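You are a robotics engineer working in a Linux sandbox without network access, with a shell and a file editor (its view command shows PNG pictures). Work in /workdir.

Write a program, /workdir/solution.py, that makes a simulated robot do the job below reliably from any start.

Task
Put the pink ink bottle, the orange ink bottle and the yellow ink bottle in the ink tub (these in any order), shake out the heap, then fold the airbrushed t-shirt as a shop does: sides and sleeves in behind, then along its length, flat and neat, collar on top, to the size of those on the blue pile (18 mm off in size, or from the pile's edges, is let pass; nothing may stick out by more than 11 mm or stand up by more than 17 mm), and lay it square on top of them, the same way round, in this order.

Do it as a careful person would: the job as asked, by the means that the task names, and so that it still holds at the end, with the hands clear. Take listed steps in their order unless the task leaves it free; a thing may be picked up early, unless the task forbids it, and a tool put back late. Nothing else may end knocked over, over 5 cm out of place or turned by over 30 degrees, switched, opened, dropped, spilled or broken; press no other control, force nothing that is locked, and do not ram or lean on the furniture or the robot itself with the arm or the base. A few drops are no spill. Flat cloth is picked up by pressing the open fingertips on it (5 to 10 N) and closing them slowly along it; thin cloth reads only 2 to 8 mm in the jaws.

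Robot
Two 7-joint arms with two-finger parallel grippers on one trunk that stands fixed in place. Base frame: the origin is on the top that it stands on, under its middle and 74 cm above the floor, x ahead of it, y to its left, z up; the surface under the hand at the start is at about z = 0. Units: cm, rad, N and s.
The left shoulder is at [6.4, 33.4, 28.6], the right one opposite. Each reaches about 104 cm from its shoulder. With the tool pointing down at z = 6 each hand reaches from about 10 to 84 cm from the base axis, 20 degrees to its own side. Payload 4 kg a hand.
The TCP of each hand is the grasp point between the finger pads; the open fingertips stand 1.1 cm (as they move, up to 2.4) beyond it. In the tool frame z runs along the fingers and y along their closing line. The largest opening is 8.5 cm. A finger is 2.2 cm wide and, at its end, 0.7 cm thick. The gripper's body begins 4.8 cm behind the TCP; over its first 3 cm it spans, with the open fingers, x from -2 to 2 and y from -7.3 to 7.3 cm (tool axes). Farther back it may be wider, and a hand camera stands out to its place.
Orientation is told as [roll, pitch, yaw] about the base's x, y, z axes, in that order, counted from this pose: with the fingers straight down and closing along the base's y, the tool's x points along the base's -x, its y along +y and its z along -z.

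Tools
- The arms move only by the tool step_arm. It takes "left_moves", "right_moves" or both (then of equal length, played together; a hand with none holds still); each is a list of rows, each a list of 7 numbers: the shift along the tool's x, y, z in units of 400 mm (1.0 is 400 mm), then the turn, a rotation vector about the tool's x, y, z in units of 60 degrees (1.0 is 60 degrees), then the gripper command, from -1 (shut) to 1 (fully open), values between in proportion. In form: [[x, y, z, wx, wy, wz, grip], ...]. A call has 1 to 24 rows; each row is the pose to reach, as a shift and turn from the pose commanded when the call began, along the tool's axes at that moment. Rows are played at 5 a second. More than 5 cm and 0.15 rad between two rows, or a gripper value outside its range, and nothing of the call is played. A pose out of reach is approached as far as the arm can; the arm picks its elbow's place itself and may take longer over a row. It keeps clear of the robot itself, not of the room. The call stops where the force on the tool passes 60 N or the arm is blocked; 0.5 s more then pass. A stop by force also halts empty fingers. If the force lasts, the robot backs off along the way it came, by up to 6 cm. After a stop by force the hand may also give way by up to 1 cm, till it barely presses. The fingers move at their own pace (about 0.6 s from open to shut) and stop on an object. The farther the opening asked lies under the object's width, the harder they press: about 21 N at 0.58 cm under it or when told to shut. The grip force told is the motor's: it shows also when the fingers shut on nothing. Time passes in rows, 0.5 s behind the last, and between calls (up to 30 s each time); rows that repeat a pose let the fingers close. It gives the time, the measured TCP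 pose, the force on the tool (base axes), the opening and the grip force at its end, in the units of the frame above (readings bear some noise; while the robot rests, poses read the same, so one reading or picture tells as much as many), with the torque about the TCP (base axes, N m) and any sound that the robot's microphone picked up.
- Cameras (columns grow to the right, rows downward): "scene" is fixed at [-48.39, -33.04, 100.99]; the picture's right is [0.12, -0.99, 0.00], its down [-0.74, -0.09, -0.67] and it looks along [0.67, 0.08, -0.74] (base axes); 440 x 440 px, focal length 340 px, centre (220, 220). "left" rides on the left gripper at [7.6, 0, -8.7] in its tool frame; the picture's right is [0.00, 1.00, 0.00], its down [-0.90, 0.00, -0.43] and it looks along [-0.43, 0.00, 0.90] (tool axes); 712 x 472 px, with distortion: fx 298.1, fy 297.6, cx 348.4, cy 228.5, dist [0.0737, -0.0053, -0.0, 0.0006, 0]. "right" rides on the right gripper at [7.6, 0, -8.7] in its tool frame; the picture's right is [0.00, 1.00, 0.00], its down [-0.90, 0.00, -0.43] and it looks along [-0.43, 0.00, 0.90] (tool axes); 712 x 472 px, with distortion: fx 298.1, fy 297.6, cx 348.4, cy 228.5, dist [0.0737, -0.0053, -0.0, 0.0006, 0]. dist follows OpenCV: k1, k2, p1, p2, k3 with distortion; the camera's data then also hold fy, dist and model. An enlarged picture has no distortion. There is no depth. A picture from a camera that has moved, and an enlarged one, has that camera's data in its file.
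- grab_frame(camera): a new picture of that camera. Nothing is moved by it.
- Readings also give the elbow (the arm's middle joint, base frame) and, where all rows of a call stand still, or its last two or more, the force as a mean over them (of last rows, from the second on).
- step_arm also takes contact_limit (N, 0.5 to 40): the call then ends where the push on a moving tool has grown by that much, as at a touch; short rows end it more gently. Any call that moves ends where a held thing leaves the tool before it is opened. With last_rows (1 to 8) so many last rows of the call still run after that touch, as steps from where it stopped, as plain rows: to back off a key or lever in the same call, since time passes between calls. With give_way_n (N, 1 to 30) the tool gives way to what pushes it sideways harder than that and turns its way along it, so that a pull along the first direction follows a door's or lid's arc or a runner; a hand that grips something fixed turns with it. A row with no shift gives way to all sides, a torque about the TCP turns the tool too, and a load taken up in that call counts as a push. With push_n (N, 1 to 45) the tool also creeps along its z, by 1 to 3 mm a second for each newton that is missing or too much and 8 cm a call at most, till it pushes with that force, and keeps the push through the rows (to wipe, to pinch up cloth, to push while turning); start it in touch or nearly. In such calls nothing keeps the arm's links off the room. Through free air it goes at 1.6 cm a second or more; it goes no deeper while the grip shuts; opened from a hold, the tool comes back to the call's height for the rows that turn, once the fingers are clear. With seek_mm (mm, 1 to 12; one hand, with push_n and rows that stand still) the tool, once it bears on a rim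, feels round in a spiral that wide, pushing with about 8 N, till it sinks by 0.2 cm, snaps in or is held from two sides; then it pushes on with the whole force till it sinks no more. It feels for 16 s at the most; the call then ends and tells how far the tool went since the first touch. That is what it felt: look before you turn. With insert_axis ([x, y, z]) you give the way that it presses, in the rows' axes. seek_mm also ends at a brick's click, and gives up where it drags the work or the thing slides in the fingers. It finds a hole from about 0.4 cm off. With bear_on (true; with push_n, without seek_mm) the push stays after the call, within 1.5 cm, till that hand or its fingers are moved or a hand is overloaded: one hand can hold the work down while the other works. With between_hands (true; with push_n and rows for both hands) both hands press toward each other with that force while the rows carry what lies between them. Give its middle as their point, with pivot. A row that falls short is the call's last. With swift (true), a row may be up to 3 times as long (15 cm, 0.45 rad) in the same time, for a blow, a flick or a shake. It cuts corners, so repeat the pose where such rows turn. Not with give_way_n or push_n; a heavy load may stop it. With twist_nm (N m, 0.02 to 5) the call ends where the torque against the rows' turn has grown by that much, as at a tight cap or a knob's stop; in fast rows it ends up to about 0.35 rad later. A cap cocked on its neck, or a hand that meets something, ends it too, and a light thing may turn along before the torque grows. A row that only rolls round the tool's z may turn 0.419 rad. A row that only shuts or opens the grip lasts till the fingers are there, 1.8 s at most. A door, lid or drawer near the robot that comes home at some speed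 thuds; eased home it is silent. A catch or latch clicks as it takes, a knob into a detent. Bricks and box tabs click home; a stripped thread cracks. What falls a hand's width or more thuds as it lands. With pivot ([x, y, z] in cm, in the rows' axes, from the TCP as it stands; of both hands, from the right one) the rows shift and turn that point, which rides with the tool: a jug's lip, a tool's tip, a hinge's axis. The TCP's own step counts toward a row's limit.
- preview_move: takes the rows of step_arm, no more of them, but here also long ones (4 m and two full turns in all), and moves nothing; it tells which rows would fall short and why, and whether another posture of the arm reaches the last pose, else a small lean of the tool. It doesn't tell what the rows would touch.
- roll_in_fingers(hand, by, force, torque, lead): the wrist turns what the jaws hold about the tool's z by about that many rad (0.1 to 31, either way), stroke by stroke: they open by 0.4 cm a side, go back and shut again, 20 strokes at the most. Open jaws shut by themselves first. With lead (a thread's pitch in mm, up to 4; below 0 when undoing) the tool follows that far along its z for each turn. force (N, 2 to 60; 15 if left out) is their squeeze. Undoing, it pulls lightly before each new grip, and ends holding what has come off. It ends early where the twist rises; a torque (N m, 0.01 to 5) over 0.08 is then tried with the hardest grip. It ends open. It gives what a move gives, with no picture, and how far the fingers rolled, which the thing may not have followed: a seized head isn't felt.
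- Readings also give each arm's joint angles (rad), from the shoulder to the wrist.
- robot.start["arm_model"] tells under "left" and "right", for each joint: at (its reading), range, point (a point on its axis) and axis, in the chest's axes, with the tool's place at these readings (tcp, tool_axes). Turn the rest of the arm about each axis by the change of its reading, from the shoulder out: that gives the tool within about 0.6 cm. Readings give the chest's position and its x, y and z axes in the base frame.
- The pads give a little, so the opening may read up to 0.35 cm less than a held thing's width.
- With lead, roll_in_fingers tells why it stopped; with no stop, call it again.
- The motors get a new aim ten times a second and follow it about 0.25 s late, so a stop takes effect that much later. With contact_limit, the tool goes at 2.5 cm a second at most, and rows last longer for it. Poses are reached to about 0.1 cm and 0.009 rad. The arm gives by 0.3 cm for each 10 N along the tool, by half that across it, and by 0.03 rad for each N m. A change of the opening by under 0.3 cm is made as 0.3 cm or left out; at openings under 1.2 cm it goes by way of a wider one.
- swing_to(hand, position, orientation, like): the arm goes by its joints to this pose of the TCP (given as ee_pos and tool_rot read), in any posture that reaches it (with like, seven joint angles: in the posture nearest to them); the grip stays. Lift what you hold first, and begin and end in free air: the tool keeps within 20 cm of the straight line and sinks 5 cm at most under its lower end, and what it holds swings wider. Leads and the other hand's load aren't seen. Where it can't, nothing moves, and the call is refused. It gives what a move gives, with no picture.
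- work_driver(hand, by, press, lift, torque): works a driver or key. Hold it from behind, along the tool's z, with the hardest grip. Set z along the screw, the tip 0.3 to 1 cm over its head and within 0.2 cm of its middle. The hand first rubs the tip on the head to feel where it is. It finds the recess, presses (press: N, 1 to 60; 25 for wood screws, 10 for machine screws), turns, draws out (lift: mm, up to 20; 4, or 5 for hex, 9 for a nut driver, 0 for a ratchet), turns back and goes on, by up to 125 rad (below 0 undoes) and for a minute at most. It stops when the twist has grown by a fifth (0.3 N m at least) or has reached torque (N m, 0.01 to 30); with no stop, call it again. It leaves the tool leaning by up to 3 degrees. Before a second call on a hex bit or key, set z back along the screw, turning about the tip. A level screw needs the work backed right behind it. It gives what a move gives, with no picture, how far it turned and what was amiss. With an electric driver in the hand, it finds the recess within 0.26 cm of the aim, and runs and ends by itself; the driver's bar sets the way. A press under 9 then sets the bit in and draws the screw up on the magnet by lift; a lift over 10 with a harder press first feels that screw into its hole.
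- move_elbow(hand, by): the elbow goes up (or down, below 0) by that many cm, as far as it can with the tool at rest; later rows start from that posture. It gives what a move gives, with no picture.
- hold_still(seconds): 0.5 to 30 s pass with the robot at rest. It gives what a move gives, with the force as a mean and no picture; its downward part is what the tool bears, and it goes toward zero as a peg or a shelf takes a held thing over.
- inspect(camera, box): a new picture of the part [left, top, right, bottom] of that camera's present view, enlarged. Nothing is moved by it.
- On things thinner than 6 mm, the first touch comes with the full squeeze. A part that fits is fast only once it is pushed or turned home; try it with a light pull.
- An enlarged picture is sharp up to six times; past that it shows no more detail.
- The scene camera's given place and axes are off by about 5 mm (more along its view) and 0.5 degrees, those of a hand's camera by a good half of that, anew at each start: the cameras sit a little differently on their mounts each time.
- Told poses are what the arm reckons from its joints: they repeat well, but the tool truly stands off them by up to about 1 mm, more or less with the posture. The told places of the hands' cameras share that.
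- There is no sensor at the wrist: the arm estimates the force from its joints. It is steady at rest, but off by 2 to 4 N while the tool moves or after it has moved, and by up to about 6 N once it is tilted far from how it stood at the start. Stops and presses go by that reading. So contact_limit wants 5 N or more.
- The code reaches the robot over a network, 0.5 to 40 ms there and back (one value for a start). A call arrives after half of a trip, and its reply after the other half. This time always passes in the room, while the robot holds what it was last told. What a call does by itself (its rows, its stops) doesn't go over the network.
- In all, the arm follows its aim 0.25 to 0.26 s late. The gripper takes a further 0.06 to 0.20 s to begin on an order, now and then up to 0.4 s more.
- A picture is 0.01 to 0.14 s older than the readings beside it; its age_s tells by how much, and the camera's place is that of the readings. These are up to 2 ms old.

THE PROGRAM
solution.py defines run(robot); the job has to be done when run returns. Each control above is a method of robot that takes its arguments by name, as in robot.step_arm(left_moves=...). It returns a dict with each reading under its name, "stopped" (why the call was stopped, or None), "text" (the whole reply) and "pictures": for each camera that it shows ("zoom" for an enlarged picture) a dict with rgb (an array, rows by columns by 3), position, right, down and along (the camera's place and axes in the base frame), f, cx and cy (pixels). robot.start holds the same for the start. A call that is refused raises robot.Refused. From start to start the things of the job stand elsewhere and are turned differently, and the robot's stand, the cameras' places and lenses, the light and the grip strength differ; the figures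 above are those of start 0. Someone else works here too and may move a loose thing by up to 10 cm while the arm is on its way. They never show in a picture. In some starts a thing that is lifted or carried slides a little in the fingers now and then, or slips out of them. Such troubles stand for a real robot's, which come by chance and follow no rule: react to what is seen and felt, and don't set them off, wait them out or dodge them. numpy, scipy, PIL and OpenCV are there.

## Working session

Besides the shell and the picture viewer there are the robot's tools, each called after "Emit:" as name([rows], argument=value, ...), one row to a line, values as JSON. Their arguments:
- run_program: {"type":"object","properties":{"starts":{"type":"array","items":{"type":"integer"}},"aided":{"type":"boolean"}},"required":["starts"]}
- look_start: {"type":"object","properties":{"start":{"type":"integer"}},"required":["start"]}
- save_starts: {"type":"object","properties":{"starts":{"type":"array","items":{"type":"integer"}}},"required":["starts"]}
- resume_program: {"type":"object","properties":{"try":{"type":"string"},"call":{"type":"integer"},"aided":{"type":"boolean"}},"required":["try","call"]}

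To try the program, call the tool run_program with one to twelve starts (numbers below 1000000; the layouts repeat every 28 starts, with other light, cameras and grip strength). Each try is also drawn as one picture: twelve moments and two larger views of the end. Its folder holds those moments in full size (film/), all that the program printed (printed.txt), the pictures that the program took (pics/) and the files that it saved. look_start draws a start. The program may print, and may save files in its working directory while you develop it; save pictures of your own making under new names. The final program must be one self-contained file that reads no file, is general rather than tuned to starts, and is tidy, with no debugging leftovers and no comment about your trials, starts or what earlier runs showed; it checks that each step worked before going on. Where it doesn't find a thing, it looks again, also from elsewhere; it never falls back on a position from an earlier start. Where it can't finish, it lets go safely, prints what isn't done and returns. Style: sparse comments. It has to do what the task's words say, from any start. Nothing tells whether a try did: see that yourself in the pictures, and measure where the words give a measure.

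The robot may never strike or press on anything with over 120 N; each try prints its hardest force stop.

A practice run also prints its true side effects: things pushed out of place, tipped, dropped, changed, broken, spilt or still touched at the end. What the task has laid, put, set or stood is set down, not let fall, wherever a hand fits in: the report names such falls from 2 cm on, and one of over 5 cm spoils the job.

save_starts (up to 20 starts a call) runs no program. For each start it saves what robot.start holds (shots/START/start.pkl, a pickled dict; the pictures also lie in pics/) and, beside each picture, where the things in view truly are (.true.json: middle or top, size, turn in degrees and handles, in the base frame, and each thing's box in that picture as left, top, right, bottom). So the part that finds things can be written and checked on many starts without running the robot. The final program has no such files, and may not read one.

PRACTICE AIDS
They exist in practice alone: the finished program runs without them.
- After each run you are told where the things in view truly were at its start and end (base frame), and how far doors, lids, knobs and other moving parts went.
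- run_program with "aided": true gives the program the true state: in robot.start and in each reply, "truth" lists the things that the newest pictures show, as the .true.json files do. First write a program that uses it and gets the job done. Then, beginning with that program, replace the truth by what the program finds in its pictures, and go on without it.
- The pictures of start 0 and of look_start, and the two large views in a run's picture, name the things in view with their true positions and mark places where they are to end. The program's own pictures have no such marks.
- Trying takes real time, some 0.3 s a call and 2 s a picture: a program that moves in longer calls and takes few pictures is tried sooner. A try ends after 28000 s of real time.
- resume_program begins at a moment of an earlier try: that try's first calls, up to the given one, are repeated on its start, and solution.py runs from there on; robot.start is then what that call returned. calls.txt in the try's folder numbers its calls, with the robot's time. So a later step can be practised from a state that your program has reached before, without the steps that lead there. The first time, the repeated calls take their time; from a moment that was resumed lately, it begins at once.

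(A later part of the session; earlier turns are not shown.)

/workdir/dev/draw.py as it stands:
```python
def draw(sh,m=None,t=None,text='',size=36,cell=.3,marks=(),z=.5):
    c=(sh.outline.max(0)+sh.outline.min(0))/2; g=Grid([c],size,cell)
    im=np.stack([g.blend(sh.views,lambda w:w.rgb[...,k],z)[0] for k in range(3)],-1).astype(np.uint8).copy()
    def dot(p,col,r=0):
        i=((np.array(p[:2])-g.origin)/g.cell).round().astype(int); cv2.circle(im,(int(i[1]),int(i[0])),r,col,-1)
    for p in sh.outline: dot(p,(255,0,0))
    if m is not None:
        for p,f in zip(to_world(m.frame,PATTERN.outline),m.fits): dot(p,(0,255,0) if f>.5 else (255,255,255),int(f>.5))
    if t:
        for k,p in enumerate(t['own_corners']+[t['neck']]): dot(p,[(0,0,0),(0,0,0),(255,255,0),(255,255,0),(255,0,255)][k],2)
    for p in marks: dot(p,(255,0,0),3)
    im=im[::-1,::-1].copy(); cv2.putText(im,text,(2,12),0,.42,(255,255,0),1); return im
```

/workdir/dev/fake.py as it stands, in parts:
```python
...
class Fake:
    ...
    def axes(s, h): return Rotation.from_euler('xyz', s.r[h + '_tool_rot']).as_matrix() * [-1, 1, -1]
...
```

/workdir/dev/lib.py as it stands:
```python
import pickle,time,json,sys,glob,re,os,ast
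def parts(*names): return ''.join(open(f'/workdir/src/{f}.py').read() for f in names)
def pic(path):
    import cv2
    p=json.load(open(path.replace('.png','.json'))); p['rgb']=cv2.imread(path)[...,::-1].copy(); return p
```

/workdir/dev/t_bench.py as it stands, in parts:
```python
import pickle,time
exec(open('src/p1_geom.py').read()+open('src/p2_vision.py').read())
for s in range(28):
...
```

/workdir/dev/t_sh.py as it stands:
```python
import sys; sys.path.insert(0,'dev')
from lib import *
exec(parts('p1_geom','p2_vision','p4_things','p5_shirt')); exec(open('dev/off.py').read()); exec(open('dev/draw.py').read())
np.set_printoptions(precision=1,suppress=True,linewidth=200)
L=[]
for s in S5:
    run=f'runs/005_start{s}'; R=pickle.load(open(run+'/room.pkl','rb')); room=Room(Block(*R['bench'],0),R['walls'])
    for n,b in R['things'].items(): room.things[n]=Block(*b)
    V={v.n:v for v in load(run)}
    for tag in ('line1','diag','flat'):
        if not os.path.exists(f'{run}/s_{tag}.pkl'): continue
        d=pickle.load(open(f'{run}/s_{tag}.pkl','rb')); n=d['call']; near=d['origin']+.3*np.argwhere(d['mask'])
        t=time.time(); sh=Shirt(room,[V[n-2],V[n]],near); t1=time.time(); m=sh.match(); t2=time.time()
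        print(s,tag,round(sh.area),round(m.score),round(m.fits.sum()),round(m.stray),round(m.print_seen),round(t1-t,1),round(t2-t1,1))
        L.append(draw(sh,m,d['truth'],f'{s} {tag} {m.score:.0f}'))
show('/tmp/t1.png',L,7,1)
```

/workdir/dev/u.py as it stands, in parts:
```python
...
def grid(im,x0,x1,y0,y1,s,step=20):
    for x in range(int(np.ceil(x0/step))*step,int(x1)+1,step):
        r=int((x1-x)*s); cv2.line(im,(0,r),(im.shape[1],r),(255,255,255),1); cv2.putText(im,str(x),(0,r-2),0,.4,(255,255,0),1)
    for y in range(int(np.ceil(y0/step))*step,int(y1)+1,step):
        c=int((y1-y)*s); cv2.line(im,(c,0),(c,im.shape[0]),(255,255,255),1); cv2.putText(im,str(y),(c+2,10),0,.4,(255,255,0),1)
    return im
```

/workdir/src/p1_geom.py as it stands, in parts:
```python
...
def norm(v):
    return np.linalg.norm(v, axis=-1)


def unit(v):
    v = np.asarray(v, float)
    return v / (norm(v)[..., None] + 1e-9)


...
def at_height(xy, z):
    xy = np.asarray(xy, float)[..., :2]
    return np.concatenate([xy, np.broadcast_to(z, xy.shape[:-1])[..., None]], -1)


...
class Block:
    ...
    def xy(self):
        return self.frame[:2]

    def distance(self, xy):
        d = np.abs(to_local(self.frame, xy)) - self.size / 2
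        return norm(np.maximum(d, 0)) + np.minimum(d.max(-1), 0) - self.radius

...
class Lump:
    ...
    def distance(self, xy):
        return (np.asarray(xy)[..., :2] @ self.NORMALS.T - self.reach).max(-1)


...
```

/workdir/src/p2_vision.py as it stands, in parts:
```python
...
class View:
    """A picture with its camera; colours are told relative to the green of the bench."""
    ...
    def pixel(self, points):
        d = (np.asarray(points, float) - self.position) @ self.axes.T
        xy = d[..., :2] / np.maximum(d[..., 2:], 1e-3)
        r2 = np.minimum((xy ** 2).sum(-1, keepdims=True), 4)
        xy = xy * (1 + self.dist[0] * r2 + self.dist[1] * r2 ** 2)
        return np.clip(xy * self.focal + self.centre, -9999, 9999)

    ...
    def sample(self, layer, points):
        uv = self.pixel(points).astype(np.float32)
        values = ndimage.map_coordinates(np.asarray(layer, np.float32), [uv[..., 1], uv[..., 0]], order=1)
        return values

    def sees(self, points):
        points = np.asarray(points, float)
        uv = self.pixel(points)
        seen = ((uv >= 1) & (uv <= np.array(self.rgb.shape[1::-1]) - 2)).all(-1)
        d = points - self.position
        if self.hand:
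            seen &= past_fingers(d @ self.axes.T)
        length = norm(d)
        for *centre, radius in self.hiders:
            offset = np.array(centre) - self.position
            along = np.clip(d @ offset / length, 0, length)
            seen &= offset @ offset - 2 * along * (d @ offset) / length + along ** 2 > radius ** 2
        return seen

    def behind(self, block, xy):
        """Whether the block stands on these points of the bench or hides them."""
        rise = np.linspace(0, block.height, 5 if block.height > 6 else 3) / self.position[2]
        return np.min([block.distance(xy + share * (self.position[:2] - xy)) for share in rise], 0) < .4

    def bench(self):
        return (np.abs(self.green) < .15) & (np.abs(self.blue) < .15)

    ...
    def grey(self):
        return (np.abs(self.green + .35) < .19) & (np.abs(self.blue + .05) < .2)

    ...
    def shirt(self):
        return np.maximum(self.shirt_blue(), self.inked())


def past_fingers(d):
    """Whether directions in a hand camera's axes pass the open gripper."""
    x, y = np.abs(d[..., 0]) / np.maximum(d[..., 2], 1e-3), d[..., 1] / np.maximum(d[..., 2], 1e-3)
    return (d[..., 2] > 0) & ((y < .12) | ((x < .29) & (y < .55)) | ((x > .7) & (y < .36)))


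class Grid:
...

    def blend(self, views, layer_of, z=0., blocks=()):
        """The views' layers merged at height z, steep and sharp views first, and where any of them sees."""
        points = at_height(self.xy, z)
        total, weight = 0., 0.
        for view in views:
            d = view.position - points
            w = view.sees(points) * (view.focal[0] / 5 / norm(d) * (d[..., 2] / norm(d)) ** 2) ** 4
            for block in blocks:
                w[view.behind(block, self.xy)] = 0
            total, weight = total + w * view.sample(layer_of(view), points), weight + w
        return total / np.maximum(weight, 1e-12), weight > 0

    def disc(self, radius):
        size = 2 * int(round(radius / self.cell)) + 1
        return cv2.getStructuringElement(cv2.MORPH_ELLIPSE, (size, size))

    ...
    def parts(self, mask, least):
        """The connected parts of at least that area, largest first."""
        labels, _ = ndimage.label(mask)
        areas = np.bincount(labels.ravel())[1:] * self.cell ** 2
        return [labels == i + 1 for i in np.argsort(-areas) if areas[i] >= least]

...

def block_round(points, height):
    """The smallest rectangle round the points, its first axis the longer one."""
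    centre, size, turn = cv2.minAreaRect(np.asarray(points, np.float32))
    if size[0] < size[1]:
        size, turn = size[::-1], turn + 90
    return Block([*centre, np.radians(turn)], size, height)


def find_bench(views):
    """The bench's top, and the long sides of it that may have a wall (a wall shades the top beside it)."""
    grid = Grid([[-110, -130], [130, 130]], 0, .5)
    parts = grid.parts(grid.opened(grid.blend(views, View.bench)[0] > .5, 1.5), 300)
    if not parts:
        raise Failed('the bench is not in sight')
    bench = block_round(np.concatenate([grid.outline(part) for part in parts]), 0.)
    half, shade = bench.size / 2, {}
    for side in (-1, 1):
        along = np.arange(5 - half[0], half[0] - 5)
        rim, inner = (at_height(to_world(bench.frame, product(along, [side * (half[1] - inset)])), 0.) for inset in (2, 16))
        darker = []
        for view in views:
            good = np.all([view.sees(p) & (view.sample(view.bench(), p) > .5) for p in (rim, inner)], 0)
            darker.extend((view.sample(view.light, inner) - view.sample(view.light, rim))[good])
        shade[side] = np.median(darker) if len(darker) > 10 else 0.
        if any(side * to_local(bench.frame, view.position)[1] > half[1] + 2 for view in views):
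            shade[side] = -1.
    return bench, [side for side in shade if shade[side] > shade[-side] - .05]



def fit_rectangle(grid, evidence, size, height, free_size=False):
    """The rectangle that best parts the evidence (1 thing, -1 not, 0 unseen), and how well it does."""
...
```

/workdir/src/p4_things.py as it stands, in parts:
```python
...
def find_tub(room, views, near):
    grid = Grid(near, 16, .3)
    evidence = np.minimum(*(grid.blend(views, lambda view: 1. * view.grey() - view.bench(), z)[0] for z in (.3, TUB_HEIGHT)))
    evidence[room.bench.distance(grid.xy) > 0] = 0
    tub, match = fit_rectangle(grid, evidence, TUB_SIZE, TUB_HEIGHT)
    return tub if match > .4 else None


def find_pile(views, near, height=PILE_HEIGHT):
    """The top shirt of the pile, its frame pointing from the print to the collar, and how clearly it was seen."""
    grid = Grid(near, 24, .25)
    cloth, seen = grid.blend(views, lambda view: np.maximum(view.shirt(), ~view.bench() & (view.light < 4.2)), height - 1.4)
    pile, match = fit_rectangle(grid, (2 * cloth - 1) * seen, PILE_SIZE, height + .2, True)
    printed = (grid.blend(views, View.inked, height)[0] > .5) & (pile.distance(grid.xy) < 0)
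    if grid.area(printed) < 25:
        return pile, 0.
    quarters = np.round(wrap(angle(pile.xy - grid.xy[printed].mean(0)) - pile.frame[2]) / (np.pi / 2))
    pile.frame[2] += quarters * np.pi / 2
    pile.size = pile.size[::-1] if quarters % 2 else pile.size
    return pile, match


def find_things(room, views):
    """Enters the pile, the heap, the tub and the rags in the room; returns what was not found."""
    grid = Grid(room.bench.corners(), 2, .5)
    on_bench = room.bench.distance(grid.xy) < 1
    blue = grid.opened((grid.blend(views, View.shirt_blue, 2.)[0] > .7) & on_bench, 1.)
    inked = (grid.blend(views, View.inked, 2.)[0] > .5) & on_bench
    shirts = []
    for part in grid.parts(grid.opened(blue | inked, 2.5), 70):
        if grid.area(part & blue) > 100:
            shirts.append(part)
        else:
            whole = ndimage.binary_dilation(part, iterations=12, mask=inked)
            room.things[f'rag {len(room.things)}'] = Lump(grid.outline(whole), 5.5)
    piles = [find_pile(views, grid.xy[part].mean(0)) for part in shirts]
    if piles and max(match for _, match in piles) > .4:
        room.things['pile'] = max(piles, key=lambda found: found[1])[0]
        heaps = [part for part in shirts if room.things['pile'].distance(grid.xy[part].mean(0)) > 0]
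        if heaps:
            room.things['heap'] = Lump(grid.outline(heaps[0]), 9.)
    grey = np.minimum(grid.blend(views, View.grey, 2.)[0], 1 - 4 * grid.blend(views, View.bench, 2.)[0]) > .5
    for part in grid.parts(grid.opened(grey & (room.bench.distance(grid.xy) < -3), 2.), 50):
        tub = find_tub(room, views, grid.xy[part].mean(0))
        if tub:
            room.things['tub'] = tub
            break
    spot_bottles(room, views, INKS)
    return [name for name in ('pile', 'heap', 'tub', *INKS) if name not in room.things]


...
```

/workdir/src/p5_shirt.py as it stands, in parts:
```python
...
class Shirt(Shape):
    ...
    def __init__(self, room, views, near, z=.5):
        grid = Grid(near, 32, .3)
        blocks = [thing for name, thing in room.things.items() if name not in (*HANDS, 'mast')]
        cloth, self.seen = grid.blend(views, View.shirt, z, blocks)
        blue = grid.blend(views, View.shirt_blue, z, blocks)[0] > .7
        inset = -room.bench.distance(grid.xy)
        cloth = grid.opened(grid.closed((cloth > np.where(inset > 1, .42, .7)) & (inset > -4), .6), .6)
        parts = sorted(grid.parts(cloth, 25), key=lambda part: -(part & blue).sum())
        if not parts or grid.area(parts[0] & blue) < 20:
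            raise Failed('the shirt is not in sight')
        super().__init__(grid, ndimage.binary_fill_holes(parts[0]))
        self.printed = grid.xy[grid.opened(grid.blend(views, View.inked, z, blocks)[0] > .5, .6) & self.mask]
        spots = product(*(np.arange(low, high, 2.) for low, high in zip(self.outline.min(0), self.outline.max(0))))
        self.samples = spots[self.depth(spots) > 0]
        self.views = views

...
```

View /tmp/t1.png

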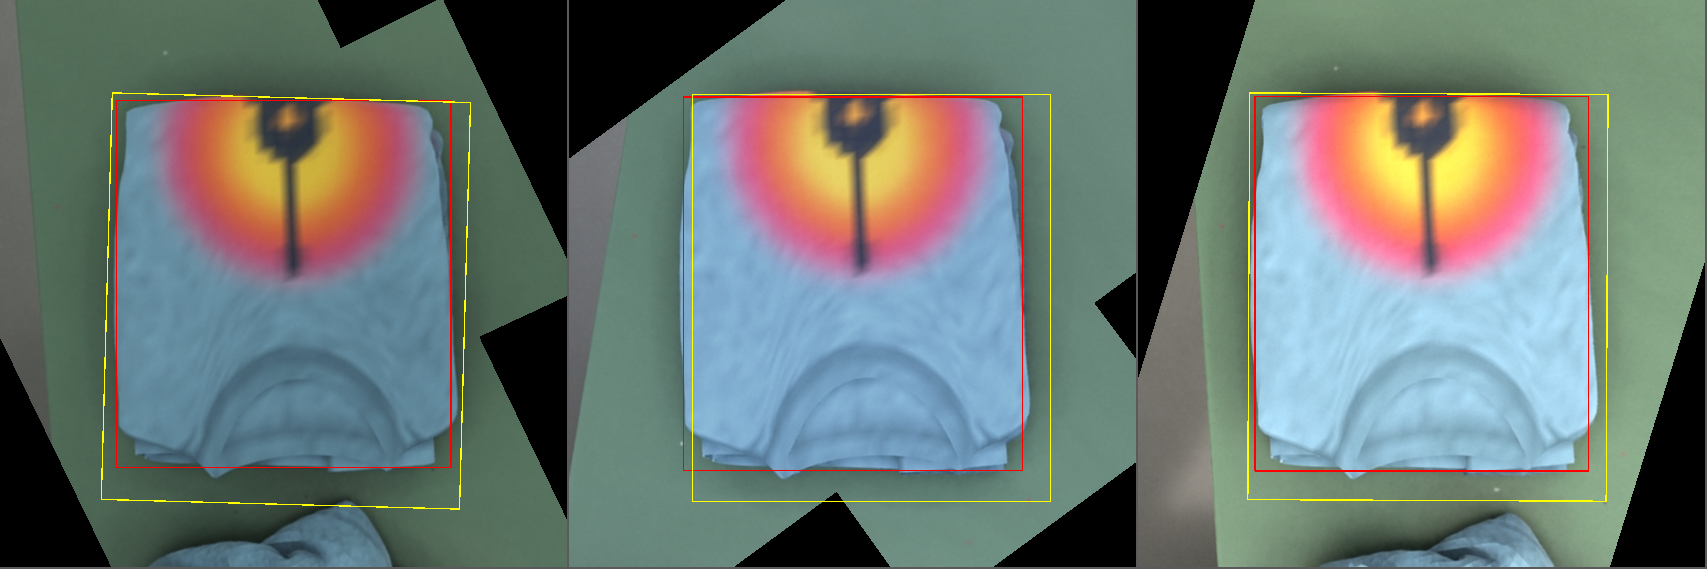

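```bash
cd /workdir; python - <<'EOF'
import re
s=open('src/p2_vision.py').read()
a=s.index('    def blend(self'); b=s.index('    def disc(self')
s=s[:a]+s[b:]
s=s.replace('''def block_round(''','''class Mosaic:
    """Views laid over a grid at height z; steep and near views count most, and blocks hide what is behind them."""

    def __init__(self, grid, views, z=0., blocks=()):
        points = at_height(grid.xy, z)
        self.parts, total = [], np.zeros(points.shape[:2])
        for view in views:
            seen = view.sees(points)
            for block in blocks:
                near = seen & (block.distance(grid.xy) < 1 + block.height * norm(view.position - points) / view.position[2])
                seen[near] = ~view.behind(block, grid.xy[near])
            d = view.position - points[seen]
            weight = (view.focal[0] / 5 / norm(d) * (d[:, 2] / norm(d)) ** 2) ** 4
            self.parts.append((view, seen, view.pixel(points[seen]).T[::-1], weight))
            total[seen] += weight
        self.seen, self.total = total > 0, np.maximum(total, 1e-12)

    def __call__(self, layer_of):
        merged = np.zeros_like(self.total)
        for view, seen, pixels, weight in self.parts:
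            merged[seen] += weight * ndimage.map_coordinates(np.asarray(layer_of(view), np.float32), pixels, order=1)
        return merged / self.total


def block_round(''')
s=s.replace("grid.blend(views, View.bench)[0]","Mosaic(grid, views)(View.bench)")
s=s.replace('''        d = points - self.position
        if self.hand:
            seen &= past_fingers(d @ self.axes.T)
        length = norm(d)
        for *centre, radius in self.hiders:
            offset = np.array(centre) - self.position
            along = np.clip(d @ offset / length, 0, length)
            seen &= offset @ offset - 2 * along * (d @ offset) / length + along ** 2 > radius ** 2
        return seen
''','''        d = points[seen] - self.position
        clear = past_fingers(d @ self.axes.T) if self.hand else np.ones(len(d), bool)
        length, rays = norm(d), unit(d)
        for *centre, radius in self.hiders:
            offset = np.array(centre) - self.position
            along = rays @ offset
            nearest = np.clip(along, 0, length)
            clear &= offset @ offset - nearest * (2 * along - nearest) > radius ** 2
        seen[seen] = clear
        return seen
''')
s=s.replace('''        uv = self.pixel(points).astype(np.float32)
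        values = ndimage.map_coordinates(np.asarray(layer, np.float32), [uv[..., 1], uv[..., 0]], order=1)
        return values
''','''        uv = self.pixel(points)
        return ndimage.map_coordinates(np.asarray(layer, np.float32), [uv[..., 1], uv[..., 0]], order=1)
''')
open('src/p2_vision.py','w').write(s)
s=open('src/p4_things.py').read()
s=s.replace("grid.blend(views, lambda view: 1. * view.grey() - view.bench(), z)[0]","Mosaic(grid, views, z)(lambda view: 1. * view.grey() - view.bench())")
s=s.replace('''    cloth, seen = grid.blend(views, lambda view: np.maximum(view.shirt(), ~view.bench() & (view.light < 4.2)), height - 1.4)
    pile, match = fit_rectangle(grid, (2 * cloth - 1) * seen,''','''    mosaic = Mosaic(grid, views, height - 1.4)
    cloth = mosaic(lambda view: np.maximum(view.shirt(), ~view.bench() & (view.light < 4.2)))
    pile, match = fit_rectangle(grid, (2 * cloth - 1) * mosaic.seen,''')
s=s.replace("grid.blend(views, View.inked, height)[0]","mosaic(View.inked)")
s=s.replace("    on_bench = room.bench.distance(grid.xy) < 1\n","    mosaic, on_bench = Mosaic(grid, views, 2.), room.bench.distance(grid.xy) < 1\n")
s=re.sub(r"grid\.blend\(views, (View\.\w+), 2\.\)\[0\]",r"mosaic(\1)",s)
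open('src/p4_things.py','w').write(s)
s=open('src/p5_shirt.py').read()
s=s.replace('''        cloth, self.seen = grid.blend(views, View.shirt, z, blocks)
        blue = grid.blend(views, View.shirt_blue, z, blocks)[0] > .7
''','''        mosaic = Mosaic(grid, views, z, blocks)
        cloth, blue = mosaic(View.shirt), mosaic(View.shirt_blue) > .7
''').replace("grid.blend(views, View.inked, z, blocks)[0]","mosaic(View.inked)")
open('src/p5_shirt.py','w').write(s)
s=open('dev/draw.py').read()
s=s.replace("im=np.stack([g.blend(sh.views,lambda w:w.rgb[...,k],z)[0] for","M=Mosaic(g,sh.views,z); t=t[0] if isinstance(t,list) and t else t\n    im=np.stack([M(lambda w:w.rgb[...,k]) for")
open('dev/draw.py','w').write(s)
EOF
grep -n blend src/*; python dev/t_sh.py
```

```text
0 line1 557 45 47 16 0 0.4 0.1
0 diag 577 36 40 36 0 0.4 0.1
0 flat 586 38 38 4 0 0.4 0.1
1 line1 563 38 38 0 0 0.4 0.1
1 diag 671 43 43 4 0 0.3 0.1
1 flat 980 50 52 20 3 0.4 0.1
8 line1 577 39 40 4 0 0.4 0.1
8 diag 573 50 50 0 0 0.4 0.1
8 flat 1068 62 62 0 0 0.4 0.1
17 line1 752 38 38 0 0 0.6 0.1
17 diag 812 41 41 4 0 0.5 0.1
5 line1 596 39 43 28 0 0.5 0.1
5 diag 846 51 51 0 0 0.5 0.1
4 line1 557 35 35 8 0 0.5 0.1
4 diag 1133 79 79 0 0 0.5 0.1
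4 flat 530 44 44 0 0 0.4 0.1
3 line1 630 35 35 0 0 0.4 0.1
3 diag 662 44 44 0 0 0.4 0.1
3 flat 615 41 41 0 26 0.4 0.1
2 line1 517 36 39 28 0 0.5 0.1
2 diag 744 39 41 16 0 0.5 0.1
2 flat 325 30 30 0 0 0.5 0.1
24 line1 621 45 45 0 0 0.5 0.1
24 diag 692 36 37 4 0 0.6 0.1
24 flat 620 40 41 4 0 0.4 0.1
14 line1 736 49 50 8 0 0.6 0.2
14 diag 1059 65 65 0 0 0.8 0.2
14 flat 699 49 49 4 0 0.6 0.1
```

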